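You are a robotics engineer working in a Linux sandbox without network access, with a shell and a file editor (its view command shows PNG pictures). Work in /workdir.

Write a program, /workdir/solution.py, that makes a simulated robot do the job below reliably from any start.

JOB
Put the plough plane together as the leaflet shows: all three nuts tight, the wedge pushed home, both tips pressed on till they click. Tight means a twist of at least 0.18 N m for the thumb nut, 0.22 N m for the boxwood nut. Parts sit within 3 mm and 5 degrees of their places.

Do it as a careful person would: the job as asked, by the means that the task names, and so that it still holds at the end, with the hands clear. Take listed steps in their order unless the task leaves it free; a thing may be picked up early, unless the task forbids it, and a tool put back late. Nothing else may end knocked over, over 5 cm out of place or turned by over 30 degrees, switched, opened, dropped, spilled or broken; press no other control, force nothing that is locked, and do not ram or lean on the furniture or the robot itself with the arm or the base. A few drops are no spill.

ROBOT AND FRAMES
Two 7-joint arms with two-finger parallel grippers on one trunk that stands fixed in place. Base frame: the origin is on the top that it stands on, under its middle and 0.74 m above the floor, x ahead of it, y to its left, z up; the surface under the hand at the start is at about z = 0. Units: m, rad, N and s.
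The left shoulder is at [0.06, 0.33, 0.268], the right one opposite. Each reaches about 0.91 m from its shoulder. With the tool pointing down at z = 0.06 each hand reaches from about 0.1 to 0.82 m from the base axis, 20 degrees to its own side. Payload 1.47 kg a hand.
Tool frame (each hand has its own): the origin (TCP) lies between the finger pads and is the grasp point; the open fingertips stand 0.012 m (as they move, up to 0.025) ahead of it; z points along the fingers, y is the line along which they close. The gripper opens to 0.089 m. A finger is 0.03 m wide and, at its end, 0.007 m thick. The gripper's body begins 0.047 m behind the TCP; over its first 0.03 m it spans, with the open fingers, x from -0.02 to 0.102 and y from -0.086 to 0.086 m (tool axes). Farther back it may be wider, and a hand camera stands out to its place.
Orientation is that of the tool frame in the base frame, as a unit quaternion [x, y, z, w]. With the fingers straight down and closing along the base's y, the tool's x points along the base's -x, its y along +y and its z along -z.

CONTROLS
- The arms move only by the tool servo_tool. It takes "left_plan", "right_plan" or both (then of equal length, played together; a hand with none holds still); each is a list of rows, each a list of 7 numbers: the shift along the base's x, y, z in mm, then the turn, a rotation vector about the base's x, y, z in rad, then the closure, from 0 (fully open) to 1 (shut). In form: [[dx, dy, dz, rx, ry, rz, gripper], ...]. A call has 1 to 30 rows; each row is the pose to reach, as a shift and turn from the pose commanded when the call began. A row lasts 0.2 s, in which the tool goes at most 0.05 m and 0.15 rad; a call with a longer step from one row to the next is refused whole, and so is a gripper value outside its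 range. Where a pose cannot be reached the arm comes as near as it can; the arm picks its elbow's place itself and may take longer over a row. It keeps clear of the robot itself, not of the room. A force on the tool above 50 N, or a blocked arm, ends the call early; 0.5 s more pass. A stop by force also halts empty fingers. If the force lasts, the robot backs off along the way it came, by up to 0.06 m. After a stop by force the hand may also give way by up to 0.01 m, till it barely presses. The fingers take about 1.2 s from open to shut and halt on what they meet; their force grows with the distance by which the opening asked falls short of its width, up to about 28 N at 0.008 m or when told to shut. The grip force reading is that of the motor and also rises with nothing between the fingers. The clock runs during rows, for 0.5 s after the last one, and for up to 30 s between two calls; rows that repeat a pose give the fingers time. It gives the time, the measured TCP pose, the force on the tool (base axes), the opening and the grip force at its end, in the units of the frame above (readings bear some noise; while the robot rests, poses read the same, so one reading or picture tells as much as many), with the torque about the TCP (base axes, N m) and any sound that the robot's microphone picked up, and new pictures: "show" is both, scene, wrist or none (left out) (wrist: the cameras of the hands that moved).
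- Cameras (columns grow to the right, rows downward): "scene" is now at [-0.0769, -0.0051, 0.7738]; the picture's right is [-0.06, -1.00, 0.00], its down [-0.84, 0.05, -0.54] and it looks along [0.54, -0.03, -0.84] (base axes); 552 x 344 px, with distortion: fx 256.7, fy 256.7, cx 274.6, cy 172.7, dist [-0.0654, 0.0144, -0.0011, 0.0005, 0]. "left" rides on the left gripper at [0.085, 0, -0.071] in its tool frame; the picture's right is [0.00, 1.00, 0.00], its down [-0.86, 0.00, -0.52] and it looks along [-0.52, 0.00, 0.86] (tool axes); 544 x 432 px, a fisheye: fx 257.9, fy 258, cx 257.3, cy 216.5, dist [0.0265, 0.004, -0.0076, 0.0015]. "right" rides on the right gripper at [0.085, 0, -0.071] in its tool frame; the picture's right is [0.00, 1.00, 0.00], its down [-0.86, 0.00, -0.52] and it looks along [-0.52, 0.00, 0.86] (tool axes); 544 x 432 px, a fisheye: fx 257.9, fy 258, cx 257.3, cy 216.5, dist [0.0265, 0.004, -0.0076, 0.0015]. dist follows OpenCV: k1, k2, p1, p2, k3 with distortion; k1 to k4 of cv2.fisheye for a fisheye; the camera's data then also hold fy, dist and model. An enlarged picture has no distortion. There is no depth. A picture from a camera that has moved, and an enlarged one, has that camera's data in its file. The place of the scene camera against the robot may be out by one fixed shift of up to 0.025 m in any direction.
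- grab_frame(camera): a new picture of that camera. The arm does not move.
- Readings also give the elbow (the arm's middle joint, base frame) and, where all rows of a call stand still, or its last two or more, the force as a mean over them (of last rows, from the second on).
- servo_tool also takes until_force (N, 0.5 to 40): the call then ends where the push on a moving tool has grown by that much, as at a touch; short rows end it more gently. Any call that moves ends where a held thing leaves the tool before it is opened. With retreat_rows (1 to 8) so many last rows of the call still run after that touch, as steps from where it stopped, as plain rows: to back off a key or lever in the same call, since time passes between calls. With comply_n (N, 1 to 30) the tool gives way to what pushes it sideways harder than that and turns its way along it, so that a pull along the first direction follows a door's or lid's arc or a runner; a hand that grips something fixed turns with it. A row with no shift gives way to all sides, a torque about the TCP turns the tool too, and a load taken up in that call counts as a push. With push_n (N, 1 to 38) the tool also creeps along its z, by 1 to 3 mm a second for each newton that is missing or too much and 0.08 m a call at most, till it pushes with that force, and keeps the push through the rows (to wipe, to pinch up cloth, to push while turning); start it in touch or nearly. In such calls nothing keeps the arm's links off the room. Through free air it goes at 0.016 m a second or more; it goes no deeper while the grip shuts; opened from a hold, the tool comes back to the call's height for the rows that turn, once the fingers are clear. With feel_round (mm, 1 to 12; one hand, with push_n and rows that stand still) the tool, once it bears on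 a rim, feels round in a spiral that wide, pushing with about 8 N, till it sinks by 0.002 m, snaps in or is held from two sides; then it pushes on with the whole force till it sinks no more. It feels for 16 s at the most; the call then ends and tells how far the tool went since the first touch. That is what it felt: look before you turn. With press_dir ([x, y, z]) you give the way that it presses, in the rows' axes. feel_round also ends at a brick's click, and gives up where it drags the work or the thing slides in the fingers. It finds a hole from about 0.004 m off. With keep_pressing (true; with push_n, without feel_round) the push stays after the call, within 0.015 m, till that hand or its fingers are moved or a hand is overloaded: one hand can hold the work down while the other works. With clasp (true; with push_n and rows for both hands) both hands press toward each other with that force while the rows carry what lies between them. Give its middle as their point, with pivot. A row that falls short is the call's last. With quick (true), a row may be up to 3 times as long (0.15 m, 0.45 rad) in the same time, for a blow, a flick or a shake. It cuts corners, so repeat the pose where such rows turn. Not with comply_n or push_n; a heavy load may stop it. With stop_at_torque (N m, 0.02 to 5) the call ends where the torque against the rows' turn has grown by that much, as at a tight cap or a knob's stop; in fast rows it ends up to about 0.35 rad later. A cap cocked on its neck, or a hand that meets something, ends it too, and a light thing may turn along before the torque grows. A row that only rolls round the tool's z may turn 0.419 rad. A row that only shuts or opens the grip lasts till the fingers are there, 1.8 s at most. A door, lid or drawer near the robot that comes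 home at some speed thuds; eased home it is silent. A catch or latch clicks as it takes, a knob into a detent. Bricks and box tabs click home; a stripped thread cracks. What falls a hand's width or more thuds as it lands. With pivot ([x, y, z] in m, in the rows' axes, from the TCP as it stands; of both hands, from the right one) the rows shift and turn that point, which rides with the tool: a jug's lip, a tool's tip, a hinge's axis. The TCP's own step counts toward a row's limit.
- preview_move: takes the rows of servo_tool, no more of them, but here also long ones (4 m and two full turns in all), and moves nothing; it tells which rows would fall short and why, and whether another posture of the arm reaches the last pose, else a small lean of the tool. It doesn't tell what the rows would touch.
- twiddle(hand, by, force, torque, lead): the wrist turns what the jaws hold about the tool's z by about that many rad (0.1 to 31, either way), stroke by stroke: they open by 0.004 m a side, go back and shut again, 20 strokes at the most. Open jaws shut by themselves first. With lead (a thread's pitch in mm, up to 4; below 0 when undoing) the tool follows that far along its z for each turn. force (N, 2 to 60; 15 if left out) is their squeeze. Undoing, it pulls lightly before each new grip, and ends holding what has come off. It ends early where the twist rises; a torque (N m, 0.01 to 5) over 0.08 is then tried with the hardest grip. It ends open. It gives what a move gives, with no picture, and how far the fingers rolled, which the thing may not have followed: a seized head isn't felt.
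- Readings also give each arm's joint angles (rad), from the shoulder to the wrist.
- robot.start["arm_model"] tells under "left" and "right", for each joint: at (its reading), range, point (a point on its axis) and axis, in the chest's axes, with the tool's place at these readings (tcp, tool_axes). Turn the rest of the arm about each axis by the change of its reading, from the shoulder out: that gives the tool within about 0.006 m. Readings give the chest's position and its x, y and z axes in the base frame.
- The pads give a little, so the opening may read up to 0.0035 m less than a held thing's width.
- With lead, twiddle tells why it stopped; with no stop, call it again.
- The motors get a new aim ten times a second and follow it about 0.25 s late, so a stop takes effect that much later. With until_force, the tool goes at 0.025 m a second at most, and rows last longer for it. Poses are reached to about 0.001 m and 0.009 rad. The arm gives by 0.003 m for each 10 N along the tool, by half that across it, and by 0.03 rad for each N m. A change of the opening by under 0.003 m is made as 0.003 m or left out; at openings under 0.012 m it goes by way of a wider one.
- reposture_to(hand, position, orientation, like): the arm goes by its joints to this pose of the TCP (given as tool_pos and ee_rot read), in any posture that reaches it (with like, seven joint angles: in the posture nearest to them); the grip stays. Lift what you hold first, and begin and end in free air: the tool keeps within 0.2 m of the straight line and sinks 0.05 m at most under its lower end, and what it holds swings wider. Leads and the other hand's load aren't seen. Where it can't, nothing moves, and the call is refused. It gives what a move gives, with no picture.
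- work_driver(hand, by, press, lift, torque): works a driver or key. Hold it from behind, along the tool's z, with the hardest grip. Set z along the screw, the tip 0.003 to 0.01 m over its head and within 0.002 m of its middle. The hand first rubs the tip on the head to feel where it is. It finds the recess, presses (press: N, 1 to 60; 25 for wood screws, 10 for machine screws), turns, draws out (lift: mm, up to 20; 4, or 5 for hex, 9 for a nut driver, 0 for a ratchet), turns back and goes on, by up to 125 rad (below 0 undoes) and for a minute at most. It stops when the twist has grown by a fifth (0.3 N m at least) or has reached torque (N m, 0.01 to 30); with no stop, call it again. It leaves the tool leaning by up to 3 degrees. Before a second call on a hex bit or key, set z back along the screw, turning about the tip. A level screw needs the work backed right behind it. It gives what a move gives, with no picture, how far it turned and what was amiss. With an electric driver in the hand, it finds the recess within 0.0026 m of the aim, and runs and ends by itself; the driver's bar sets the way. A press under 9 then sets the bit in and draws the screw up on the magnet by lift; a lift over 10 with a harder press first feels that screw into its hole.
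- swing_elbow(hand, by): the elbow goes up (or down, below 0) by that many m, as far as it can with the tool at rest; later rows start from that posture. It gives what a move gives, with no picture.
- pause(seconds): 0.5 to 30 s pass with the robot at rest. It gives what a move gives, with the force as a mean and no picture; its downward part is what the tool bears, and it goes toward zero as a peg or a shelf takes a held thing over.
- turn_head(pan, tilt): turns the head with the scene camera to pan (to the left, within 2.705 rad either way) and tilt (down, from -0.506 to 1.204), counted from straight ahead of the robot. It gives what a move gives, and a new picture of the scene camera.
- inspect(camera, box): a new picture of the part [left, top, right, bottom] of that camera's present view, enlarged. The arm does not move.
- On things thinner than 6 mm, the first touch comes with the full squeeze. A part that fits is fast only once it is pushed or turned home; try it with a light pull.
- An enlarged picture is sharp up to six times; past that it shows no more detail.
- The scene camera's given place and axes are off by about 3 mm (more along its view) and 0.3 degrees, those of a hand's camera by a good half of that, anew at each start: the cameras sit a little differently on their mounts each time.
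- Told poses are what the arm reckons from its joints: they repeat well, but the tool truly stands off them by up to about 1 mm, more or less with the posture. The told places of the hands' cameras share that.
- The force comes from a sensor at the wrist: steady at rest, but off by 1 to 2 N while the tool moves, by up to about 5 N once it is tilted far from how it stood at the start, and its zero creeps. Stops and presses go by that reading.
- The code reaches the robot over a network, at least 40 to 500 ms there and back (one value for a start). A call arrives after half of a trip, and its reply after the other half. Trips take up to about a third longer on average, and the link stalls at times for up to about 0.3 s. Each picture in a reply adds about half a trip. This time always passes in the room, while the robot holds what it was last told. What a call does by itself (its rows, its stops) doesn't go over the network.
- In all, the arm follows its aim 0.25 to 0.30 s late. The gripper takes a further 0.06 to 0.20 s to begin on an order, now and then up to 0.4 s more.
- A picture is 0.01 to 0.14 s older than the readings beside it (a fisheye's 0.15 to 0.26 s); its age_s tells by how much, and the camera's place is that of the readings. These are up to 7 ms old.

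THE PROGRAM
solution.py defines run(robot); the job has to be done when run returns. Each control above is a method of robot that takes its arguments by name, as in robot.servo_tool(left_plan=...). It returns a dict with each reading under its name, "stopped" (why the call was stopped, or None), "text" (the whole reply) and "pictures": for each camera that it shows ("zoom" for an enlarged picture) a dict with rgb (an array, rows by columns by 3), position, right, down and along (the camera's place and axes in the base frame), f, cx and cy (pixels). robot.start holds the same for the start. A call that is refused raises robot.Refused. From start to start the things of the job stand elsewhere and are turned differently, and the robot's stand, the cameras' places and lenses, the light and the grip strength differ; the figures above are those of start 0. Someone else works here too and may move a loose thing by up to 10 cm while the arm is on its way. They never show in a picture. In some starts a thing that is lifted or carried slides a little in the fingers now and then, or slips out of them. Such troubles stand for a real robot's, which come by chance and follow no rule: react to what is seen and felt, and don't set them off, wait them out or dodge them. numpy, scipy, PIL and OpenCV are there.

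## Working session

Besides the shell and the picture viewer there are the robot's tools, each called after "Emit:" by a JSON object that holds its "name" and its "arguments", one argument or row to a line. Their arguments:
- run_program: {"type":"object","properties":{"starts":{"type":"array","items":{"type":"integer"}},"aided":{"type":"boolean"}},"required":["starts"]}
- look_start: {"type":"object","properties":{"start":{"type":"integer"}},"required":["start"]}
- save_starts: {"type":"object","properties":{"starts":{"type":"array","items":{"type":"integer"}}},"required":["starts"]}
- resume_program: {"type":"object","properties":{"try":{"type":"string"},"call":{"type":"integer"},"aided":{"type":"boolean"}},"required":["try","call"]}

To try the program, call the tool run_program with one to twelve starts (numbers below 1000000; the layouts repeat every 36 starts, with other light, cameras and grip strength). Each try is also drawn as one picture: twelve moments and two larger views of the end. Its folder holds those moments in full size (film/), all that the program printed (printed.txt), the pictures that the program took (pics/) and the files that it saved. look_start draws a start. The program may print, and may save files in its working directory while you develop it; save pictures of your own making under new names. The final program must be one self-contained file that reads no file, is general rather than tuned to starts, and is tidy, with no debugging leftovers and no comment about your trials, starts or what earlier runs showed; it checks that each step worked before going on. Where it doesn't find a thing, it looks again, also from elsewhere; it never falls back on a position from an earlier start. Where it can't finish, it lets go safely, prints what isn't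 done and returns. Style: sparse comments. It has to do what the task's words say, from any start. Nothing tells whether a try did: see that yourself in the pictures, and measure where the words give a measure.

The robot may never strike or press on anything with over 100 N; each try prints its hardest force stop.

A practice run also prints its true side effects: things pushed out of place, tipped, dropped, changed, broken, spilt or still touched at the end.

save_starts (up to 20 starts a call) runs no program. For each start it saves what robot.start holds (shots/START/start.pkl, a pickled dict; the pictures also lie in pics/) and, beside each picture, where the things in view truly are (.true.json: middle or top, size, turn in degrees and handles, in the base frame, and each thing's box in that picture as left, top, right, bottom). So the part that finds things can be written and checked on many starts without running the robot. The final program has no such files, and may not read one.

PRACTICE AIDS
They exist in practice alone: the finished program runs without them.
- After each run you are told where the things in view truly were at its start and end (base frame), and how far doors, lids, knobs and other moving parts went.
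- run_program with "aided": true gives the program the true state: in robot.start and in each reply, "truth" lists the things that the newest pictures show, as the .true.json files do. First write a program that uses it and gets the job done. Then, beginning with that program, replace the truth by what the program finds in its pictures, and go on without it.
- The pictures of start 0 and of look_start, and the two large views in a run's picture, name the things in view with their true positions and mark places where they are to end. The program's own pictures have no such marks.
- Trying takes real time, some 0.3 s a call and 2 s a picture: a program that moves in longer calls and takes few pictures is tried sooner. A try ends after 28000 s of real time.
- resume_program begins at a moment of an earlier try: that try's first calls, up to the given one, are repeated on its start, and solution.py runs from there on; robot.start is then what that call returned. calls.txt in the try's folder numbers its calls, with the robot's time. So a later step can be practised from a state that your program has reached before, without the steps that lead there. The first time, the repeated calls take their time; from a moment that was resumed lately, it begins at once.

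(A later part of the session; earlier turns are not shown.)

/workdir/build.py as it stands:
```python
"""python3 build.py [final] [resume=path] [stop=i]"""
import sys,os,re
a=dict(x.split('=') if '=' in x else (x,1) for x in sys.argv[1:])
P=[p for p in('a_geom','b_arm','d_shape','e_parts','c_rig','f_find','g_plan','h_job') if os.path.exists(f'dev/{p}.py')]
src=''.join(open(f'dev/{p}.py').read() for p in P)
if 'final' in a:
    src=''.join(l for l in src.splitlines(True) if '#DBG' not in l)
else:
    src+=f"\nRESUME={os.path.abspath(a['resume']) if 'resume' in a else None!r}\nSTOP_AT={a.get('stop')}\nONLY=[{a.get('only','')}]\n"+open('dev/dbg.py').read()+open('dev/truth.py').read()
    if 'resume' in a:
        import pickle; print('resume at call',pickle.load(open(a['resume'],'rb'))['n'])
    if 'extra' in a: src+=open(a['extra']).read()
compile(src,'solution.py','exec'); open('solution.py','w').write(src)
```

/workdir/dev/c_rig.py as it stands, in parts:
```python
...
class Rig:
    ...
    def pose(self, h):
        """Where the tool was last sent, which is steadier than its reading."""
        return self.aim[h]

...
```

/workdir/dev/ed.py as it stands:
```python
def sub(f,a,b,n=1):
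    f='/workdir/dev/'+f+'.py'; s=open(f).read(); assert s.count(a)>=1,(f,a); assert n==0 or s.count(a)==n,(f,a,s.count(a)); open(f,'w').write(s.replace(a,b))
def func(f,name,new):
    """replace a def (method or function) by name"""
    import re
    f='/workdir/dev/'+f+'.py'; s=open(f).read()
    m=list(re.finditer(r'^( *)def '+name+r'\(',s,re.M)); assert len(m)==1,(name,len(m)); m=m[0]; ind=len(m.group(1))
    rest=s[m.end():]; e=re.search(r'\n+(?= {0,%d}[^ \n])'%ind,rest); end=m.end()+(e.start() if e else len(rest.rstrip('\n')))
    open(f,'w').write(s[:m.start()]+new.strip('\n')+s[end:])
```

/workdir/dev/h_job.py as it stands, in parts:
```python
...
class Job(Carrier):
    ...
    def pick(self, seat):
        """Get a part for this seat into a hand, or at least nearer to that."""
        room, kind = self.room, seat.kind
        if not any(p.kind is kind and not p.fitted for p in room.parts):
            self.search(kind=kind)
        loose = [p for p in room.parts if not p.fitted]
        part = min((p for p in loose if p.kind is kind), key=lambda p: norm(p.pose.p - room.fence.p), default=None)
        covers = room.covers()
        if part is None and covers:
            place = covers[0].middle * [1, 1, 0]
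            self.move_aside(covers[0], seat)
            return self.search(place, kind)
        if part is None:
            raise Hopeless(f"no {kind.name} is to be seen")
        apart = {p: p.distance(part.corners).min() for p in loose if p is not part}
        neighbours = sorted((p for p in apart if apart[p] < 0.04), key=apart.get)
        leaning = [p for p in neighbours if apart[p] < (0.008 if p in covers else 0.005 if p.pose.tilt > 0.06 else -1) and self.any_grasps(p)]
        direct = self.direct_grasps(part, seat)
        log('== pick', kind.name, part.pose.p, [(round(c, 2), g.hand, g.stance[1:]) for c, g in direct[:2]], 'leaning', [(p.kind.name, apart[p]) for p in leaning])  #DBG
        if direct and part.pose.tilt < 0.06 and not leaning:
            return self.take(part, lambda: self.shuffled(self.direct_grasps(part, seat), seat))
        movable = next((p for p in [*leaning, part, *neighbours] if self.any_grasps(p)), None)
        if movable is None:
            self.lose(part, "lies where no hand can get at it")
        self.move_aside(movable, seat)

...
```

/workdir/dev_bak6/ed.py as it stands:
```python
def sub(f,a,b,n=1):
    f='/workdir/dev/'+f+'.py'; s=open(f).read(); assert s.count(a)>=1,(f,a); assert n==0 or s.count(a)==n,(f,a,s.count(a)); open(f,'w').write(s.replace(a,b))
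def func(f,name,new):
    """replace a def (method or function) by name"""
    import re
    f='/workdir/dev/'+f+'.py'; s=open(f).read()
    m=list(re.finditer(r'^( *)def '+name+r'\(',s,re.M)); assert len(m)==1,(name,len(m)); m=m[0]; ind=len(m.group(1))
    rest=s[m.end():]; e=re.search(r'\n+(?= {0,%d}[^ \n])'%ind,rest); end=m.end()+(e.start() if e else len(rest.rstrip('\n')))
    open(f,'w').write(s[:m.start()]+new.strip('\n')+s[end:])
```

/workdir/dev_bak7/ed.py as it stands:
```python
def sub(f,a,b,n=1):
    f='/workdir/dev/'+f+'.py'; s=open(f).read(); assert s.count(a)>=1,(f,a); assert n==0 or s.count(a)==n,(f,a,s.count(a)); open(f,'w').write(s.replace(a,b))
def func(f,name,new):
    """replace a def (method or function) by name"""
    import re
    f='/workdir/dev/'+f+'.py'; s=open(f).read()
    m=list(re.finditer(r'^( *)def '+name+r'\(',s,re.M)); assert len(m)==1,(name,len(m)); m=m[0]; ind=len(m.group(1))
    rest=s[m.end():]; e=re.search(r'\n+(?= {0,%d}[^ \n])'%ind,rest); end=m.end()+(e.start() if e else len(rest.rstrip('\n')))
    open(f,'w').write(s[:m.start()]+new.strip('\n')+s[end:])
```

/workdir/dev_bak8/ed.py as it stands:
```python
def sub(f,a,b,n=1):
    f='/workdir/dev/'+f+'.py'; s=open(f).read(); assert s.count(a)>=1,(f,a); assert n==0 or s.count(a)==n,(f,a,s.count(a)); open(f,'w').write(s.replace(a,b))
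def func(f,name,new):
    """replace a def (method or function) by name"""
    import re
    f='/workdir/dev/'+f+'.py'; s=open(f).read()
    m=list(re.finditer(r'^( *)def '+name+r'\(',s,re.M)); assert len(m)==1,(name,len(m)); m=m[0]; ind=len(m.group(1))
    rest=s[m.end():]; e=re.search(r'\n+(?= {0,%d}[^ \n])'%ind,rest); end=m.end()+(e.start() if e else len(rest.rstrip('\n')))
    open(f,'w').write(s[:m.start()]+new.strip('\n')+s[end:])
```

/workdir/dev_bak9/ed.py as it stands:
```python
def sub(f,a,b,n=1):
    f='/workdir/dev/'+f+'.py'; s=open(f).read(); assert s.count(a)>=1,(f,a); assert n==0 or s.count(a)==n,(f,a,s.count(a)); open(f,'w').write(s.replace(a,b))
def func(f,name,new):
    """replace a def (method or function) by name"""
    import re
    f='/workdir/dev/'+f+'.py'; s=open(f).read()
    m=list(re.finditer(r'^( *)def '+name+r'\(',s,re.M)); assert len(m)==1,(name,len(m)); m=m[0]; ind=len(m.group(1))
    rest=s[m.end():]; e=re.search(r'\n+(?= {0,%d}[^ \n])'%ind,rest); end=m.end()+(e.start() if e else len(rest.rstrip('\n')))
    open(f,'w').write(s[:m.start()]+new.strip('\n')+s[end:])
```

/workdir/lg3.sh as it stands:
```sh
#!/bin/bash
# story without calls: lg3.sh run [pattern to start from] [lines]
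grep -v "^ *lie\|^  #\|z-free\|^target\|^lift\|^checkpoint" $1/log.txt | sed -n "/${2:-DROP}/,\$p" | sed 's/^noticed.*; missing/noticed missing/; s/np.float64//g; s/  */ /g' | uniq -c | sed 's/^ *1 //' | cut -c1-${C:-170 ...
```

```bash
cd /workdir && export OMP_NUM_THREADS=1 && cat > /tmp/e5.py <<'E'
exec(open('/workdir/dev/ed.py').read())
sub('h_job','apart[p] < (0.008 if p in covers else 0.005 if p.pose.tilt > 0.06 else -1) and','apart[p] < 0.006 and (p in covers or p.pose.tilt > 0.06) and')
E
python3 /tmp/e5.py; python3 build.py stop=4
```

```text
(no output)
```

Emit:
{"name": "run_program", "arguments": {
  "starts": [281,317,353,389,425,461,290,254,326,260,261,296]
}}

```text
start 281: the program ran to its end; ended at 208 s after 94 calls; force stops 0; side effects: none; picture: runs/054_start281/film.png
truly, at the start (base frame, m): plough stock middle [0.749, -0.078, 0.02], turned 32.0 degrees; wedge middle [0.49, -0.198, 0.006], turned -40.0 degrees; depth stop middle [0.436, 0.027, 0.021], turned -7.0 degrees; spacer collar middle [0.352, -0.15, 0.006], turned 61.0 degrees; brass washer middle [0.305, 0.035, 0.019], turned -180.0 degrees; spacer collar middle [0.425, 0.033, 0.006], turned 128.0 degrees; brass washer middle [0.25, 0.035, 0.019], turned -180.0 degrees; thumb nut middle [0.354, 0.123, 0.008], turned 30.0 degrees; boxwood nut middle [0.186, -0.228, 0.008], turned 85.0 degrees; arm tip middle [0.432, 0.148, 0.009], turned 44.0 degrees; boxwood nut middle [0.271, -0.042, 0.008], turned -18.0 degrees; arm tip middle [0.404, -0.128, 0.009], turned 127.0 degrees; plough fence middle [0.5, -0.056, 0.061], turned -180.0 degrees; leaflet middle [0.491, -0.375, 0.133], turned 179.0 degrees
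truly, at the end (base frame, m): plough stock middle [0.499, -0.035, 0.07], turned 180.0 degrees; wedge middle [0.49, -0.198, 0.006], turned -40.0 degrees; depth stop middle [0.499, -0.038, 0.086], turned 180.0 degrees; spacer collar middle [0.44, -0.035, 0.044], turned 74.0 degrees; brass washer middle [0.305, 0.035, 0.019], turned -180.0 degrees; spacer collar middle [0.56, -0.035, 0.044], turned 156.0 degrees; brass washer middle [0.25, 0.035, 0.019], turned -180.0 degrees; thumb nut middle [0.354, 0.123, 0.008], turned 30.0 degrees; boxwood nut middle [0.186, -0.228, 0.008], turned 85.0 degrees; arm tip middle [0.432, 0.148, 0.009], turned 44.0 degrees; boxwood nut middle [0.271, -0.042, 0.008], turned -18.0 degrees; arm tip middle [0.404, -0.128, 0.009], turned 127.0 degrees; leaflet middle [0.491, -0.375, 0.133], turned 179.0 degrees
With the spacer collar: the spacer collar is not where it was.

start 317: the program ran to its end; ended at 190 s after 87 calls; force stops 0; side effects: none; picture: runs/054_start317/film.png
truly, at the start (base frame, m): plough stock middle [0.749, -0.078, 0.02], turned 32.0 degrees; wedge middle [0.49, -0.198, 0.006], turned -40.0 degrees; depth stop middle [0.436, 0.027, 0.021], turned -7.0 degrees; spacer collar middle [0.352, -0.151, 0.006], turned 60.0 degrees; brass washer middle [0.305, 0.035, 0.019], turned -180.0 degrees; spacer collar middle [0.425, 0.033, 0.006], turned 128.0 degrees; brass washer middle [0.25, 0.035, 0.019], turned 180.0 degrees; thumb nut middle [0.354, 0.123, 0.008], turned 30.0 degrees; boxwood nut middle [0.186, -0.228, 0.008], turned 85.0 degrees; arm tip middle [0.432, 0.148, 0.009], turned 44.0 degrees; boxwood nut middle [0.271, -0.042, 0.008], turned -18.0 degrees; arm tip middle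 [0.404, -0.128, 0.009], turned 127.0 degrees; leaflet middle [0.491, -0.375, 0.133], turned 179.0 degrees; plough fence middle [0.5, -0.056, 0.061], turned 180.0 degrees
truly, at the end (base frame, m): plough stock middle [0.499, -0.035, 0.07], turned 180.0 degrees; wedge middle [0.49, -0.198, 0.006], turned -40.0 degrees; depth stop middle [0.499, -0.037, 0.086], turned 180.0 degrees; spacer collar middle [0.439, -0.034, 0.044], turned 75.0 degrees; brass washer middle [0.305, 0.035, 0.019], turned -180.0 degrees; spacer collar middle [0.559, -0.035, 0.044], turned -169.0 degrees; brass washer middle [0.25, 0.035, 0.019], turned 180.0 degrees; thumb nut middle [0.354, 0.123, 0.008], turned 30.0 degrees; boxwood nut middle [0.186, -0.228, 0.008], turned 85.0 degrees; arm tip middle [0.432, 0.148, 0.009], turned 44.0 degrees; boxwood nut middle [0.271, -0.042, 0.008], turned -18.0 degrees; arm tip middle [0.404, -0.128, 0.009], turned 127.0 degrees; leaflet middle [0.491, -0.375, 0.133], turned 179.0 degrees

start 353: the program ran to its end; ended at 178 s after 84 calls; force stops 0; side effects: none; picture: runs/054_start353/film.png
truly, at the start (base frame, m): plough stock middle [0.749, -0.078, 0.02], turned 32.0 degrees; wedge middle [0.49, -0.198, 0.006], turned -40.0 degrees; depth stop middle [0.436, 0.027, 0.021], turned -7.0 degrees; spacer collar middle [0.352, -0.151, 0.006], turned 60.0 degrees; brass washer middle [0.305, 0.035, 0.019], turned -180.0 degrees; spacer collar middle [0.425, 0.033, 0.006], turned 128.0 degrees; brass washer middle [0.25, 0.035, 0.019], turned 180.0 degrees; thumb nut middle [0.354, 0.123, 0.008], turned 30.0 degrees; boxwood nut middle [0.186, -0.228, 0.008], turned 85.0 degrees; arm tip middle [0.432, 0.148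, 0.009], turned 44.0 degrees; boxwood nut middle [0.271, -0.042, 0.008], turned -18.0 degrees; arm tip middle [0.404, -0.128, 0.009], turned 127.0 degrees; leaflet middle [0.491, -0.375, 0.133], turned 179.0 degrees; plough fence middle [0.5, -0.056, 0.061], turned 180.0 degrees
truly, at the end (base frame, m): plough stock middle [0.5, -0.035, 0.07], turned -180.0 degrees; wedge middle [0.49, -0.198, 0.006], turned -40.0 degrees; depth stop middle [0.5, -0.038, 0.086], turned -179.0 degrees; spacer collar middle [0.441, -0.035, 0.044], turned 74.0 degrees; brass washer middle [0.305, 0.035, 0.019], turned -180.0 degrees; spacer collar middle [0.56, -0.035, 0.044], turned -157.0 degrees; brass washer middle [0.25, 0.035, 0.019], turned 180.0 degrees; thumb nut middle [0.354, 0.123, 0.008], turned 30.0 degrees; boxwood nut middle [0.186, -0.228, 0.008], turned 85.0 degrees; arm tip middle [0.432, 0.148, 0.009], turned 44.0 degrees; boxwood nut middle [0.271, -0.042, 0.008], turned -18.0 degrees; arm tip middle [0.404, -0.128, 0.009], turned 127.0 degrees; leaflet middle [0.491, -0.375, 0.133], turned 179.0 degrees

start 389: the program ran to its end; ended at 214 s after 92 calls; force stops 0; side effects: none; picture: runs/054_start389/film.png
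truly, at the start (base frame, m): plough stock middle [0.749, -0.078, 0.02], turned 32.0 degrees; wedge middle [0.49, -0.198, 0.006], turned -40.0 degrees; depth stop middle [0.436, 0.027, 0.021], turned -7.0 degrees; spacer collar middle [0.352, -0.151, 0.006], turned 60.0 degrees; brass washer middle [0.305, 0.035, 0.019], turned -180.0 degrees; spacer collar middle [0.425, 0.033, 0.006], turned 128.0 degrees; brass washer middle [0.25, 0.035, 0.019], turned 180.0 degrees; thumb nut middle [0.354, 0.123, 0.008], turned 30.0 degrees; boxwood nut middle [0.186, -0.228, 0.008], turned 85.0 degrees; arm tip middle [0.432, 0.148, 0.009], turned 44.0 degrees; boxwood nut middle [0.271, -0.042, 0.008], turned -18.0 degrees; arm tip middle [0.404, -0.128, 0.009], turned 127.0 degrees; leaflet middle [0.491, -0.375, 0.133], turned 179.0 degrees; plough fence middle [0.5, -0.056, 0.061], turned 180.0 degrees
truly, at the end (base frame, m): plough stock middle [0.499, -0.036, 0.07], turned 180.0 degrees; wedge middle [0.49, -0.198, 0.006], turned -40.0 degrees; depth stop middle [0.499, -0.039, 0.086], turned 180.0 degrees; spacer collar middle [0.439, -0.035, 0.044], turned 65.0 degrees; brass washer middle [0.305, 0.035, 0.019], turned -180.0 degrees; spacer collar middle [0.56, -0.036, 0.044], turned -159.0 degrees; brass washer middle [0.25, 0.035, 0.019], turned 180.0 degrees; thumb nut middle [0.354, 0.123, 0.008], turned 30.0 degrees; boxwood nut middle [0.186, -0.228, 0.008], turned 85.0 degrees; arm tip middle [0.432, 0.148, 0.009], turned 44.0 degrees; boxwood nut middle [0.271, -0.042, 0.008], turned -18.0 degrees; arm tip middle [0.404, -0.128, 0.009], turned 127.0 degrees; leaflet middle [0.491, -0.375, 0.133], turned 179.0 degrees

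start 425: the program ran to its end; ended at 190 s after 93 calls; force stops 0; side effects: none; picture: runs/054_start425/film.png
truly, at the start (base frame, m): plough stock middle [0.749, -0.078, 0.02], turned 32.0 degrees; wedge middle [0.49, -0.198, 0.006], turned -40.0 degrees; depth stop middle [0.436, 0.027, 0.021], turned -7.0 degrees; spacer collar middle [0.352, -0.15, 0.006], turned 61.0 degrees; brass washer middle [0.305, 0.035, 0.019], turned -180.0 degrees; spacer collar middle [0.425, 0.033, 0.006], turned 128.0 degrees; brass washer middle [0.25, 0.035, 0.019], turned -180.0 degrees; thumb nut middle [0.354, 0.123, 0.008], turned 30.0 degrees; boxwood nut middle [0.186, -0.228, 0.008], turned 85.0 degrees; arm tip middle [0.432, 0.148, 0.009], turned 44.0 degrees; boxwood nut middle [0.271, -0.042, 0.008], turned -18.0 degrees; arm tip middle [0.404, -0.128, 0.009], turned 127.0 degrees; leaflet middle [0.491, -0.375, 0.133], turned 179.0 degrees; plough fence middle [0.5, -0.056, 0.061], turned -180.0 degrees
truly, at the end (base frame, m): plough stock middle [0.5, -0.035, 0.07], turned 180.0 degrees; wedge middle [0.49, -0.198, 0.006], turned -40.0 degrees; depth stop middle [0.5, -0.038, 0.086], turned 180.0 degrees; spacer collar middle [0.441, -0.035, 0.044], turned 74.0 degrees; brass washer middle [0.305, 0.035, 0.019], turned -180.0 degrees; spacer collar middle [0.56, -0.036, 0.044], turned -158.0 degrees; brass washer middle [0.25, 0.035, 0.019], turned -180.0 degrees; thumb nut middle [0.354, 0.123, 0.008], turned 30.0 degrees; boxwood nut middle [0.186, -0.228, 0.008], turned 85.0 degrees; arm tip middle [0.432, 0.148, 0.009], turned 44.0 degrees; boxwood nut middle [0.271, -0.042, 0.008], turned -18.0 degrees; arm tip middle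 [0.404, -0.128, 0.009], turned 127.0 degrees; leaflet middle [0.491, -0.375, 0.133], turned 179.0 degrees

start 461: the program ran to its end; ended at 181 s after 84 calls; force stops 0; side effects: none; picture: runs/054_start461/film.png
truly, at the start (base frame, m): plough stock middle [0.749, -0.078, 0.02], turned 32.0 degrees; wedge middle [0.49, -0.198, 0.006], turned -40.0 degrees; depth stop middle [0.436, 0.027, 0.021], turned -7.0 degrees; spacer collar middle [0.352, -0.151, 0.006], turned 60.0 degrees; brass washer middle [0.305, 0.035, 0.019], turned -180.0 degrees; spacer collar middle [0.425, 0.033, 0.006], turned 128.0 degrees; brass washer middle [0.25, 0.035, 0.019], turned 180.0 degrees; thumb nut middle [0.354, 0.123, 0.008], turned 30.0 degrees; boxwood nut middle [0.186, -0.228, 0.008], turned 85.0 degrees; arm tip middle [0.432, 0.148, 0.009], turned 44.0 degrees; boxwood nut middle [0.271, -0.042, 0.008], turned -18.0 degrees; arm tip middle [0.404, -0.128, 0.009], turned 127.0 degrees; leaflet middle [0.491, -0.375, 0.133], turned 179.0 degrees; plough fence middle [0.5, -0.056, 0.061], turned 180.0 degrees
truly, at the end (base frame, m): plough stock middle [0.499, -0.034, 0.07], turned -180.0 degrees; wedge middle [0.49, -0.198, 0.006], turned -40.0 degrees; depth stop middle [0.499, -0.037, 0.086], turned -180.0 degrees; spacer collar middle [0.439, -0.034, 0.044], turned 75.0 degrees; brass washer middle [0.305, 0.035, 0.019], turned -180.0 degrees; spacer collar middle [0.559, -0.034, 0.044], turned -157.0 degrees; brass washer middle [0.25, 0.035, 0.019], turned 180.0 degrees; thumb nut middle [0.354, 0.123, 0.008], turned 30.0 degrees; boxwood nut middle [0.186, -0.228, 0.008], turned 85.0 degrees; arm tip middle [0.432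, 0.148, 0.009], turned 44.0 degrees; boxwood nut middle [0.271, -0.042, 0.008], turned -18.0 degrees; arm tip middle [0.404, -0.128, 0.009], turned 127.0 degrees; leaflet middle [0.491, -0.375, 0.133], turned 179.0 degrees

start 290: the program ran to its end; ended at 196 s after 98 calls; force stops 0; side effects: none; picture: runs/054_start290/film.png
truly, at the start (base frame, m): plough stock middle [0.781, -0.008, 0.02], turned -13.0 degrees; wedge middle [0.681, -0.192, 0.006], turned 99.0 degrees; depth stop middle [0.129, -0.128, 0.015], turned 158.0 degrees; spacer collar middle [0.498, -0.166, 0.006], turned -98.0 degrees; brass washer middle [0.205, 0.035, 0.019], turned -180.0 degrees; spacer collar middle [0.301, -0.134, 0.006], turned -168.0 degrees; brass washer middle [0.15, 0.035, 0.019], turned -180.0 degrees; thumb nut middle [0.14, -0.16, 0.008], turned 67.0 degrees; boxwood nut middle [0.121, 0.113, 0.008], turned 94.0 degrees; arm tip middle [0.266, -0.077, 0.009], turned -89.0 degrees; boxwood nut middle [0.112, 0.205, 0.008], turned -116.0 degrees; arm tip middle [0.441, 0.02, 0.009], turned 44.0 degrees; leaflet middle [0.383, -0.343, 0.133], turned 176.0 degrees; plough fence middle [0.4, -0.056, 0.061], turned -180.0 degrees
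truly, at the end (base frame, m): plough stock middle [0.399, -0.036, 0.07], turned 180.0 degrees; wedge middle [0.681, -0.192, 0.006], turned 99.0 degrees; depth stop middle [0.399, -0.039, 0.086], turned 180.0 degrees; spacer collar middle [0.34, -0.035, 0.044], turned -90.0 degrees; brass washer middle [0.205, 0.035, 0.019], turned -180.0 degrees; spacer collar middle [0.459, -0.035, 0.044], turned -115.0 degrees; brass washer middle [0.15, 0.035, 0.019], turned -180.0 degrees; thumb nut middle [0.14, -0.16, 0.008], turned 67.0 degrees; boxwood nut middle [0.121, 0.113, 0.008], turned 94.0 degrees; arm tip middle [0.266, -0.077, 0.009], turned -89.0 degrees; boxwood nut middle [0.112, 0.205, 0.008], turned -116.0 degrees; arm tip middle [0.392, 0.041, 0.009], turned 33.0 degrees; leaflet middle [0.383, -0.343, 0.133], turned 176.0 degrees

start 254: the program ran to its end; ended at 179 s after 86 calls; force stops 0; side effects: none; picture: runs/054_start254/film.png
truly, at the start (base frame, m): plough stock middle [0.781, -0.008, 0.02], turned -13.0 degrees; wedge middle [0.681, -0.192, 0.006], turned 99.0 degrees; depth stop middle [0.129, -0.128, 0.015], turned 158.0 degrees; spacer collar middle [0.498, -0.166, 0.006], turned -98.0 degrees; brass washer middle [0.205, 0.035, 0.019], turned -180.0 degrees; spacer collar middle [0.301, -0.134, 0.006], turned -168.0 degrees; brass washer middle [0.15, 0.035, 0.019], turned -180.0 degrees; thumb nut middle [0.14, -0.16, 0.008], turned 67.0 degrees; boxwood nut middle [0.121, 0.113, 0.008], turned 94.0 degrees; arm tip middle [0.266, -0.077, 0.009], turned -89.0 degrees; boxwood nut middle [0.112, 0.205, 0.008], turned -116.0 degrees; arm tip middle [0.441, 0.02, 0.009], turned 44.0 degrees; leaflet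 middle [0.383, -0.343, 0.133], turned 176.0 degrees; plough fence middle [0.4, -0.056, 0.061], turned -180.0 degrees
truly, at the end (base frame, m): plough stock middle [0.399, -0.035, 0.07], turned -180.0 degrees; wedge middle [0.681, -0.192, 0.006], turned 99.0 degrees; depth stop middle [0.399, -0.038, 0.086], turned -180.0 degrees; spacer collar middle [0.34, -0.035, 0.044], turned -111.0 degrees; brass washer middle [0.205, 0.035, 0.019], turned -180.0 degrees; spacer collar middle [0.46, -0.035, 0.044], turned -122.0 degrees; brass washer middle [0.15, 0.035, 0.019], turned -180.0 degrees; thumb nut middle [0.14, -0.161, 0.008], turned 67.0 degrees; boxwood nut middle [0.121, 0.113, 0.008], turned 94.0 degrees; arm tip middle [0.266, -0.077, 0.009], turned -89.0 degrees; boxwood nut middle [0.112, 0.205, 0.008], turned -116.0 degrees; arm tip middle [0.441, 0.02, 0.009], turned 44.0 degrees; leaflet middle [0.383, -0.343, 0.133], turned 176.0 degrees

start 326: the program ran to its end; ended at 260 s after 110 calls; force stops 0; side effects: none; picture: runs/054_start326/film.png
truly, at the start (base frame, m): plough stock middle [0.781, -0.008, 0.02], turned -13.0 degrees; wedge middle [0.681, -0.192, 0.006], turned 99.0 degrees; depth stop middle [0.129, -0.128, 0.015], turned 158.0 degrees; spacer collar middle [0.498, -0.166, 0.006], turned -98.0 degrees; brass washer middle [0.205, 0.035, 0.019], turned -180.0 degrees; spacer collar middle [0.301, -0.135, 0.006], turned -168.0 degrees; brass washer middle [0.15, 0.035, 0.019], turned 180.0 degrees; thumb nut middle [0.14, -0.16, 0.008], turned 67.0 degrees; boxwood nut middle [0.121, 0.113, 0.008], turned 94.0 degrees; arm tip middle [0.266, -0.077, 0.009], turned -89.0 degrees; boxwood nut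 middle [0.112, 0.205, 0.008], turned -116.0 degrees; arm tip middle [0.441, 0.019, 0.009], turned 44.0 degrees; leaflet middle [0.383, -0.343, 0.133], turned 176.0 degrees; plough fence middle [0.4, -0.056, 0.061], turned 180.0 degrees
truly, at the end (base frame, m): plough stock middle [0.4, -0.035, 0.07], turned 180.0 degrees; wedge middle [0.681, -0.192, 0.006], turned 99.0 degrees; depth stop middle [0.4, -0.038, 0.086], turned 179.0 degrees; spacer collar middle [0.34, -0.035, 0.044], turned -93.0 degrees; brass washer middle [0.205, 0.035, 0.019], turned -180.0 degrees; spacer collar middle [0.46, -0.035, 0.044], turned -123.0 degrees; brass washer middle [0.15, 0.035, 0.019], turned 180.0 degrees; thumb nut middle [0.14, -0.16, 0.008], turned 67.0 degrees; boxwood nut middle [0.121, 0.113, 0.008], turned 94.0 degrees; arm tip middle [0.266, -0.077, 0.009], turned -89.0 degrees; boxwood nut middle [0.112, 0.205, 0.008], turned -116.0 degrees; arm tip middle [0.441, 0.019, 0.009], turned 44.0 degrees; leaflet middle [0.383, -0.343, 0.133], turned 176.0 degrees

start 260: the program ran to its end; ended at 217 s after 91 calls; force stops 0; side effects: none; picture: runs/054_start260/film.png
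truly, at the start (base frame, m): plough stock middle [0.206, 0.157, 0.02], turned 151.0 degrees; wedge middle [0.507, -0.044, 0.006], turned -8.0 degrees; depth stop middle [0.698, 0.282, 0.014], turned -161.0 degrees; spacer collar middle [0.266, 0.007, 0.006], turned -114.0 degrees; brass washer middle [0.695, -0.035, 0.019], turned 0.0 degrees; spacer collar middle [0.237, -0.06, 0.006], turned 10.0 degrees; brass washer middle [0.75, -0.035, 0.019], turned 0.0 degrees; thumb nut middle [0.695, 0.116, 0.008], turned 117.0 degrees; boxwood nut middle [0.482, 0.189, 0.008], turned 90.0 degrees; arm tip middle [0.399, 0.196, 0.009], turned 165.0 degrees; boxwood nut middle [0.745, 0.272, 0.008], turned 95.0 degrees; arm tip middle [0.652, -0.137, 0.009], turned -143.0 degrees; leaflet middle [0.415, 0.362, 0.133], turned -3.0 degrees; plough fence middle [0.5, 0.056, 0.061], turned 0.0 degrees
truly, at the end (base frame, m): plough stock middle [0.499, 0.036, 0.07], turned 0.0 degrees; wedge middle [0.507, -0.044, 0.006], turned -8.0 degrees; depth stop middle [0.499, 0.039, 0.086], turned 0.0 degrees; spacer collar middle [0.439, 0.036, 0.044], turned -131.0 degrees; brass washer middle [0.695, -0.035, 0.019], turned 0.0 degrees; spacer collar middle [0.559, 0.035, 0.044], turned -17.0 degrees; brass washer middle [0.75, -0.035, 0.019], turned 0.0 degrees; thumb nut middle [0.695, 0.116, 0.008], turned 117.0 degrees; boxwood nut middle [0.482, 0.189, 0.008], turned 90.0 degrees; arm tip middle [0.399, 0.196, 0.009], turned 165.0 degrees; boxwood nut middle [0.745, 0.272, 0.008], turned 95.0 degrees; arm tip middle [0.652, -0.137, 0.009], turned -143.0 degrees; leaflet middle [0.415, 0.362, 0.133], turned -3.0 degrees

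start 261: the program ran to its end; ended at 164 s after 77 calls; force stops 0; side effects: none; picture: runs/054_start261/film.png
truly, at the start (base frame, m): plough stock middle [0.559, 0.156, 0.02], turned -102.0 degrees; wedge middle [0.798, -0.149, 0.006], turned -158.0 degrees; depth stop middle [0.393, 0.121, 0.014], turned 8.0 degrees; spacer collar middle [0.665, 0.03, 0.006], turned 26.0 degrees; brass washer middle [0.305, 0.035, 0.019], turned -180.0 degrees; spacer collar middle [0.694, 0.149, 0.006], turned 65.0 degrees; brass washer middle [0.25, 0.035, 0.019], turned -180.0 degrees; thumb nut middle [0.048, -0.061, 0.008], turned 4.0 degrees; boxwood nut middle [0.429, 0.154, 0.008], turned 94.0 degrees; arm tip middle [0.307, -0.022, 0.009], turned -152.0 degrees; boxwood nut middle [0.313, -0.207, 0.008], turned -147.0 degrees; arm tip middle [0.363, 0.109, 0.009], turned 91.0 degrees; plough fence middle [0.5, -0.056, 0.061], turned -180.0 degrees; leaflet middle [0.55, -0.376, 0.133], turned -179.0 degrees
truly, at the end (base frame, m): plough stock middle [0.5, -0.034, 0.07], turned -180.0 degrees; wedge middle [0.798, -0.149, 0.006], turned -158.0 degrees; depth stop middle [0.5, -0.036, 0.086], turned -180.0 degrees; spacer collar middle [0.561, -0.034, 0.044], turned 25.0 degrees; brass washer middle [0.305, 0.035, 0.019], turned -180.0 degrees; spacer collar middle [0.441, -0.035, 0.044], turned 35.0 degrees; brass washer middle [0.25, 0.035, 0.019], turned -180.0 degrees; thumb nut middle [0.048, -0.061, 0.008], turned 4.0 degrees; boxwood nut middle [0.429, 0.154, 0.008], turned 94.0 degrees; arm tip middle [0.307, -0.022, 0.009], turned -152.0 degrees; boxwood nut middle [0.313, -0.207, 0.008], turned -147.0 degrees; arm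 tip middle [0.363, 0.109, 0.009], turned 91.0 degrees; leaflet middle [0.55, -0.376, 0.133], turned -179.0 degrees

start 296: the program ran to its end; ended at 196 s after 91 calls; force stops 0; side effects: none; picture: runs/054_start296/film.png
truly, at the start (base frame, m): plough stock middle [0.206, 0.157, 0.02], turned 151.0 degrees; wedge middle [0.507, -0.044, 0.006], turned -8.0 degrees; depth stop middle [0.698, 0.282, 0.014], turned -161.0 degrees; spacer collar middle [0.266, 0.007, 0.006], turned -114.0 degrees; brass washer middle [0.695, -0.035, 0.019], turned 0.0 degrees; spacer collar middle [0.237, -0.06, 0.006], turned 10.0 degrees; brass washer middle [0.75, -0.035, 0.019], turned 0.0 degrees; thumb nut middle [0.695, 0.116, 0.008], turned 117.0 degrees; boxwood nut middle [0.482, 0.189, 0.008], turned 90.0 degrees; arm tip middle [0.399, 0.196, 0.009], turned 165.0 degrees; boxwood nut middle [0.745, 0.272, 0.008], turned 95.0 degrees; arm tip middle [0.652, -0.137, 0.009], turned -143.0 degrees; leaflet middle [0.415, 0.362, 0.133], turned -3.0 degrees; plough fence middle [0.5, 0.056, 0.061], turned 0.0 degrees
truly, at the end (base frame, m): plough stock middle [0.5, 0.035, 0.07], turned 0.0 degrees; wedge middle [0.507, -0.044, 0.006], turned -8.0 degrees; depth stop middle [0.5, 0.036, 0.086], turned 0.0 degrees; spacer collar middle [0.441, 0.035, 0.044], turned -129.0 degrees; brass washer middle [0.695, -0.035, 0.019], turned 0.0 degrees; spacer collar middle [0.561, 0.035, 0.044], turned -18.0 degrees; brass washer middle [0.75, -0.035, 0.019], turned 0.0 degrees; thumb nut middle [0.695, 0.116, 0.008], turned 117.0 degrees; boxwood nut middle [0.482, 0.189, 0.008], turned 90.0 degrees; arm tip middle [0.399, 0.196, 0.009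], turned 165.0 degrees; boxwood nut middle [0.745, 0.272, 0.008], turned 95.0 degrees; arm tip middle [0.652, -0.137, 0.009], turned -143.0 degrees; leaflet middle [0.415, 0.362, 0.133], turned -3.0 degrees
With the depth stop: no hand can get at the depth stop.
```

```bash
cd /workdir && for r in runs/054_*; do echo "$r"; grep "^look depth\|FAILED\|^via" $r/log.txt | cut -c1-130 | sed 's/^/    /'; done; C=200 ./lg3.sh runs/054_start290 "fence" 40; C=200 ./lg3.sh runs/054_start281 "fence" 24
```

```text
runs/054_start254
    look depth stop [ 2.46 -3.51 -7.94] 0.99 0.82 tilt 29.11 
    look depth stop [-0.23  0.09 -0.18] -0.26 0.87 tilt 27.87 
runs/054_start260
    look depth stop [ 4.01  1.20 -3.75] -2.48 0.81 tilt 26.26 
    look depth stop [-1.24  1.22 -0.99] 0.17 0.81 tilt 22.38 
runs/054_start261
    look depth stop [ 0.04 -0.93  0.04] 0.79 0.76 tilt 23.2 
    look depth stop [0.71 0.08 0.00] -0.1 0.87 tilt 0.0 
runs/054_start281
    look depth stop [-1.15 -0.93  3.25] -0.71 0.63 tilt 0.57 
    FAILED the spacer collar is not where it was ['pick:1888', 'take:1696', 'close_look:1641', 'lose:1629']
    look depth stop [-0.16 -0.53  0.00] -0.11 0.94 tilt 0.0 
runs/054_start290
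    look depth stop [2.10 2.65 2.52] 0.1 0.8 tilt 28.83 
    look depth stop [ 0.15 -1.17  0.91] -0.1 0.86 tilt 28.1 
    look depth stop [-0.14 -0.20  0.00] -0.38 0.85 tilt 0.0 
runs/054_start296
    look depth stop [  7.89   2.38 -10.15] -0.25 0.67 tilt 26.18 
    FAILED no hand can get at the depth stop ['pick:1888', 'take:1684']
    look depth stop [-3.74 -3.71  6.79] -1.33 0.81 tilt 22.9 
    look depth stop [-0.75 -1.45 -0.85] -0.14 0.84 tilt 22.61 
    look depth stop [-2.48 -0.35  0.00] -0.1 0.93 tilt 0.0 
runs/054_start317
    look depth stop [-1.12 -0.36  2.44] -0.11 0.7 tilt 0.83 
    look depth stop [ 0.76 -0.52  0.00] -0.09 0.94 tilt 0.0 
runs/054_start326
    look depth stop [ 0.66 -0.40  2.58] 0.92 0.79 tilt 28.07 
    look depth stop [-0.62 -1.16  0.25] -0.42 0.87 tilt 28.1 
    look depth stop [-0.68 -0.61  0.00] -0.52 0.85 tilt 0.0 
runs/054_start353
    look depth stop [-1.09 -0.70  1.25] -0.1 0.75 tilt 0.48 
    look depth stop [ 0.17 -0.97  0.00] -0.37 0.92 tilt 0.0 
runs/054_start389
    look depth stop [-2.52 -0.81  2.17] -0.09 0.66 tilt 0.23 
    look depth stop [ 0.59 -0.79  0.00] -0.08 0.91 tilt 0.0 
runs/054_start425
    look depth stop [-0.17 -1.02  2.51] -0.46 0.76 tilt 0.27 
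    look depth stop [ 0.62 -1.49  0.00] 0.09 0.92 tilt 0.0 
runs/054_start461
    look depth stop [-1.44  0.30  2.06] -0.43 0.77 tilt 0.24 
    look depth stop [ 0.64 -0.70  0.00] 0.2 0.95 tilt 0.0 
fence [ 0.40 -0.04 -0.01] [(array([ 0.40, -0.04, 0.00]), (0.83)), (array([ 0.40, -0.03, -0.00]), (0.64))]
leaflet [ 0.39 -0.25 0.00] 0.85
rack [0.20 0.03 0.00] 0.77
noticed missing []
== pick spacer collar [ 0.30 -0.14 0.00] [((0.18), 'left', (0, 0)), ((0.42), 'left', (0.15, 0))] leaning []
calib left [-2.25 1.81 1.03] 0.92
look spacer collar [2.99 2.15 0.00] -0.0 0.74 tilt 0.0 
fence [ 2.07 1.92 -0.00] -0.17 0.85
held [-0.06 -0.16 2.15] -0.0 0.77 free [-0.12 -0.04 -0.10] [-0.36 -0.25 -0.00] 0.76
feel 0 in by 11.0
gap spacer collar [ 0.04 0.04 60.54] 0.37 
pressed to [ 0.07 -0.88 0.12]
== pick spacer collar [ 0.49 -0.17 0.00] [((0.0), 'left', (0, 0)), ((0.01), 'left', (0, 0))] leaning []
look spacer collar [2.51 2.35 0.00] -0.0 0.67 tilt 0.0 
held [-0.33 -0.24 1.02] -0.0 0.76 free [ 0.02 -0.00 0.02] [-0.04 0.04 -0.00] 0.75
feel 0 in by 11.0
gap spacer collar [-0.08 -0.08 0.52] 0.57 
== pick stock [ 0.78 -0.01 -0.00] [] leaning []
look stock [ 1.44 1.78 -0.00] -0.13 0.91 tilt 0.0 
== pick stock [ 0.52 0.15 -0.00] [((0.65), 'left', (0, 0)), ((0.85), 'left', (-0.25, 0))] leaning []
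look stock [ 0.68 -0.39 0.00] 0.18 0.91 tilt 0.0 
held [0.38 0.07 0.13] -0.23 0.82 free [-0.03 0.09 -0.01] [ 0.16 -0.07 0.01] 0.83
feel 0 in by 11.0
gap stock [ 0.01 0.58 -0.33] 0.85 
== pick depth stop [ 0.13 -0.13 0.00] [((0.6), 'left', (0, 0)), ((0.81), 'right', (0, 0))] leaning []
look depth stop [2.10 2.65 2.52] 0.1 0.8 tilt 28.83 
look depth stop [ 0.15 -1.17 0.91] -0.1 0.86 tilt 28.1 
== pick depth stop [ 0.22 -0.12 -0.00] [((0.58), 'left', (0, 0)), ((0.69), 'left', (0, 0))] leaning []
look depth stop [-0.14 -0.20 0.00] -0.38 0.85 tilt 0.0 
held [ 0.73 -0.64 1.59] 0.3 0.83 free [-0.14 0.11 -0.20] [0.37 0.15 0.12] 0.83
feel 0 in by 7.0
gap depth stop [0.19 0.53 0.59] 0.84 
fence [ 0.50 -0.05 -0.02] [(array([ 0.50, -0.03, -0.00]), (0.74)), (array([ 0.50, -0.04, -0.00]), (0.55))]
leaflet [ 0.50 -0.28 -0.00] 0.94
rack [0.30 0.04 0.00] 0.78
noticed missing []
== pick spacer collar [ 0.42 0.03 -0.00] [((1.66), 'left', (0, 0)), ((1.94), 'right', (0, 0))] leaning [('depth stop', (-0.0019999996635830537))]
calib left [ 0.46 -0.20 -1.93] 0.97
look depth stop [-1.15 -0.93 3.25] -0.71 0.63 tilt 0.57 
== pick spacer collar [0.42 0.03 0.00] [((0.16), 'left', (0, 0)), ((0.48), 'left', (0, 0))] leaning []
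look spacer collar [ 2.92 -10.77 -0.00] 0.0 0.01 tilt 0.0 
FAILED the spacer collar is not where it was ['pick:1888', 'take:1696', 'close_look:1641', 'lose:1629']
noticed missing []
== pick spacer collar [0.47 0.07 0.00] [((0.0), 'left', (0, 0)), ((0.01), 'left', (0, 0))] leaning []
look spacer collar [-0.61 -0.25 0.00] -0.0 0.65 tilt 0.0 
fence [-1.59 -0.71 0.00] -0.29 0.75
held [ 0.30 -0.19 1.03] -0.0 0.72 free [ 0.02 -0.02 0.02] [-0.11 0.06 -0.00] 0.72
feel 0 in by 11.0
gap spacer collar [-0.35 -0.61 0.17] 0.52 
== pick spacer collar [ 0.35 -0.15 0.00] [((0.0), 'left', (0, 0)), ((0.01), 'left', (0, 0))] leaning []
look spacer collar [-0.23 1.41 0.00] -0.0 0.73 tilt 0.0 
held [ 0.89 -0.22 1.29] -0.0 0.72 free [-0.02 -0.02 -0.02] [-0.12 -0.04 -0.00] 0.73
feel 0 in by 11.0
gap spacer collar [-0.31 -0.32 0.55] 0.56 
== pick stock [ 0.75 -0.08 -0.00] [((1.61), 'right', (0.15, 0)), ((1.87), 'right', (0.3, 0))] leaning []
calib right [ 1.24 0.11 -3.21] 0.99
```

```bash
cd /workdir && ls runs/054_start290/film; grep "^  #" runs/054_start290/log.txt | sed -n 20,75p | cut -c1-150
```

```text
00_0s.png
01_15s.png
02_47s.png
03_59s.png
04_71s.png
05_83s.png
06_106s.png
07_122s.png
08_140s.png
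09_159s.png
10_178s.png
11_196s.png
  #37 t71.5 r217 servo left_plan=1 p[0.4593,-0.0344,0.1642] F[0.1,-0.1,0.0] T[0.02,0.02,0.0] w0.0209 g0.1
  #38 t77.2 r223 servo left_plan=26 until_force=15 p[0.4593,-0.0348,0.0751] F[0.5,0.0,0.8] T[-0.01,0.01,0.0] w0.0209 g0.0 stopped in row 26 (left hand
  #39 t78.4 r225 servo left_plan=3 p[0.4584,-0.0342,0.1737] F[-0.1,-0.4,0.0] T[0.06,-0.01,0.0] w0.0209 g0.1
  #40 t81.5 r230 servo left_plan=6 p[0.4936,-0.1682,0.073] F[0.1,0.1,-0.6] T[-0.03,0.02,0.0] w0.0209 g0.2
  #41 t82.9 r231 servo left_plan=1 p[0.4942,-0.1684,0.0737] F[0.0,0.0,0.0] T[0.0,0.01,0.0] w0.0448 g0.1
  #43 t85.6 r236 servo left_plan=6 until_force=6 p[0.4978,-0.1666,0.0283] F[0.1,0.0,0.1] T[0.0,0.02,0.0] w0.0448 g0.1
  #44 t87.4 r238 servo left_plan=1 p[0.4978,-0.1667,0.0284] F[0.2,-0.1,0.1] T[0.03,0.02,0.0] w0.038 g27.3
  #45 t90.2 r242 servo left_plan=9 p[0.3399,-0.0347,0.1662] F[0.0,0.1,-0.1] T[-0.02,0.0,0.0] w0.038 g26.4
  #47 t91.7 r247 servo left_plan=2 p[0.3411,-0.0363,0.1458] F[0.0,-0.1,0.1] T[0.03,0.0,0.0] w0.038 g26.7
  #48 t93.5 r250 servo left_plan=6 until_force=5 p[0.3412,-0.036,0.1312] F[-0.5,0.9,3.1] T[0.07,0.05,0.0] w0.038 g26.8
  #49 t96.9 r257 servo left_plan=14 until_force=18 p[0.3416,-0.0364,0.0667] F[0.7,-0.4,3.9] T[-0.15,-0.21,0.0] w0.0373 g25.9
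  #50 t98.7 r261 servo left_plan=1 p[0.3416,-0.0364,0.0668] F[-0.1,0.1,0.5] T[0.01,0.0,0.0] w0.0452 g0.1
  #51 t99.9 r263 servo left_plan=3 p[0.3408,-0.0355,0.1526] F[-0.1,-0.1,0.0] T[0.03,-0.01,-0.01] w0.0452 g0.2
  #53 t106.2 r273 servo left_plan=13 p[0.7652,-0.0092,0.0874] F[0.0,-0.2,-0.2] T[0.02,-0.02,0.01] w0.0452 g0.1
  #54 t107.2 r275 servo left_plan=1 p[0.7647,-0.0095,0.0877] F[-0.1,-0.1,0.1] T[0.01,0.0,0.0] w0.0524 g0.1
  #56 t109.8 r279 servo left_plan=7 until_force=6 p[0.7768,-0.0104,0.0439] F[0.1,0.0,0.3] T[0.0,0.04,0.0] w0.0524 g0.0
  #57 t111.6 r282 servo left_plan=1 p[0.7769,-0.0101,0.0443] F[0.6,-0.7,0.3] T[-0.03,-0.08,0.0] w0.0439 g27.7
  #58 t115.0 r291 servo left_plan=10 p[0.5164,0.1456,0.0694] F[0.3,-0.5,-2.7] T[0.05,0.02,0.02] w0.0439 g26.9
  #59 t117.4 r297 servo left_plan=7 until_force=4 p[0.517,0.1449,0.0444] F[0.0,0.0,-2.0] T[-0.01,0.01,-0.01] w0.0439 g27.7 stopped in row 7 (left hand
  #60 t118.5 r299 servo left_plan=1 p[0.5171,0.1448,0.0445] F[0.1,0.0,0.0] T[-0.01,0.01,-0.01] w0.0517 g0.2
  #61 t119.5 r300 servo left_plan=2 p[0.5065,0.1483,0.0881] F[0.3,0.1,0.1] T[-0.01,0.05,-0.01] w0.0517 g0.1
  #62 t122.0 r303 servo left_plan=7 p[0.5197,0.1448,0.0874] F[0.0,0.1,-0.1] T[-0.01,0.01,0.0] w0.0517 g0.0
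  #64 t124.6 r310 servo left_plan=6 until_force=6 p[0.5208,0.1445,0.0421] F[0.1,-0.1,0.2] T[0.02,0.02,0.0] w0.0517 g0.2
  #65 t126.4 r314 servo left_plan=1 p[0.5208,0.144,0.0422] F[0.3,-0.2,0.9] T[0.08,0.24,-0.01] w0.0439 g27.2
  #66 t132.6 r328 servo left_plan=26 p[0.4052,-0.0256,0.1804] F[0.1,0.0,-2.5] T[0.01,0.02,0.0] w0.0439 g27.8
  #67 t133.6 r331 servo left_plan=2 p[0.3995,-0.0321,0.1794] F[0.1,0.2,-2.4] T[-0.03,0.03,0.0] w0.0439 g28.2
  #69 t135.0 r336 servo left_plan=2 p[0.3993,-0.0328,0.1592] F[0.1,0.0,-2.2] T[0.0,0.02,0.0] w0.0439 g27.5
  #70 t136.8 r340 servo left_plan=6 until_force=5 p[0.3993,-0.0329,0.1435] F[0.1,0.4,-1.9] T[0.02,0.02,0.02] w0.0439 g27.2
  #71 t139.6 r347 servo left_plan=11 until_force=18 p[0.4001,-0.0339,0.0924] F[-1.3,2.1,3.1] T[0.03,0.04,0.03] w0.0439 g28.2
  #72 t141.1 r351 servo left_plan=1 p[0.3999,-0.0339,0.0924] F[-0.1,0.0,0.2] T[0.01,-0.02,0.0] w0.0517 g0.2
  #73 t142.2 r352 servo left_plan=2 p[0.3997,-0.0331,0.1668] F[0.2,0.3,0.1] T[-0.02,0.03,0.0] w0.0517 g0.0
  #75 t147.2 r360 servo left_plan=12 p[0.0967,-0.1355,0.0744] F[0.1,0.2,-0.1] T[-0.03,0.01,-0.01] w0.0517 g0.0
  #77 t159.5 r383 servo left_plan=30 p[0.1102,-0.1292,0.0831] F[0.1,0.2,0.2] T[-0.03,0.01,-0.02] w0.0517 g0.0
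  #78 t161.1 r386 servo left_plan=1 p[0.1103,-0.1291,0.0831] F[-0.1,0.3,0.2] T[-0.04,-0.02,-0.01] w0.0128 g0.1
  #80 t167.7 r399 servo left_plan=6 until_force=6 p[0.1124,-0.1395,0.0404] F[-0.1,0.3,0.8] T[-0.02,-0.01,-0.01] w0.0128 g0.0
  #81 t168.9 r401 servo left_plan=1 p[0.1124,-0.1393,0.0403] F[0.0,0.4,0.3] T[0.0,-0.02,0.0] w0.0049 g26.2
  #82 t171.8 r407 servo left_plan=7 p[0.2093,-0.1507,0.0576] F[-0.1,0.2,-0.5] T[-0.04,-0.03,0.0] w0.0049 g26.1
  #83 t174.2 r411 servo left_plan=7 until_force=4 p[0.2092,-0.1508,0.0332] F[0.4,0.0,0.4] T[-0.03,0.05,0.02] w0.0049 g26.3 stopped in row 7 (left hand
  #84 t175.2 r413 servo left_plan=1 p[0.2092,-0.1508,0.0332] F[0.2,0.1,0.0] T[-0.01,0.02,0.02] w0.0128 g0.1
  #85 t176.2 r414 servo left_plan=2 p[0.2137,-0.1529,0.0776] F[0.0,-0.1,0.0] T[0.02,0.0,0.0] w0.0128 g0.1
  #86 t177.9 r417 servo left_plan=2 p[0.2086,-0.1498,0.0776] F[0.1,0.2,0.1] T[-0.02,0.01,0.0] w0.0128 g0.2
  #88 t181.0 r423 servo left_plan=6 until_force=6 p[0.2064,-0.15,0.0322] F[0.0,-0.2,-0.1] T[0.03,0.0,0.0] w0.0128 g0.1
  #89 t182.4 r425 servo left_plan=1 p[0.2067,-0.1501,0.0321] F[0.4,-0.2,0.1] T[0.0,0.02,0.0] w0.0049 g26.2
  #90 t185.2 r431 servo left_plan=9 p[0.3988,-0.0587,0.1459] F[0.2,0.0,-0.5] T[-0.02,0.02,0.0] w0.0049 g26.0
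  #92 t186.8 r435 servo left_plan=3 p[0.398,-0.0597,0.1255] F[0.3,-0.1,-0.3] T[0.01,0.03,0.0] w0.0049 g26.5
  #93 t188.2 r439 servo left_plan=4 until_force=5 p[0.3976,-0.06,0.1146] F[1.3,0.5,0.0] T[0.03,-0.04,-0.04] w0.0049 g26.5
  #94 t189.2 r443 servo left_plan=2 until_force=7 p[0.3982,-0.0603,0.1089] F[0.9,1.9,4.9] T[0.06,0.01,-0.02] w0.0049 g27.2
  #95 t190.6 r447 servo left_plan=1 p[0.3982,-0.0602,0.1087] F[0.2,0.2,0.1] T[-0.03,0.02,-0.01] w0.0128 g0.3
  #96 t191.4 r448 servo left_plan=1 p[0.3975,-0.0599,0.1332] F[0.0,0.2,0.1] T[-0.02,0.0,-0.01] w0.0128 g0.1
  #98 t195.9 r456 servo left_plan=17 p[0.3323,0.5163,0.4385] F[0.4,0.1,-0.1] T[-0.01,0.06,-0.01] w0.0128 g0.0
```

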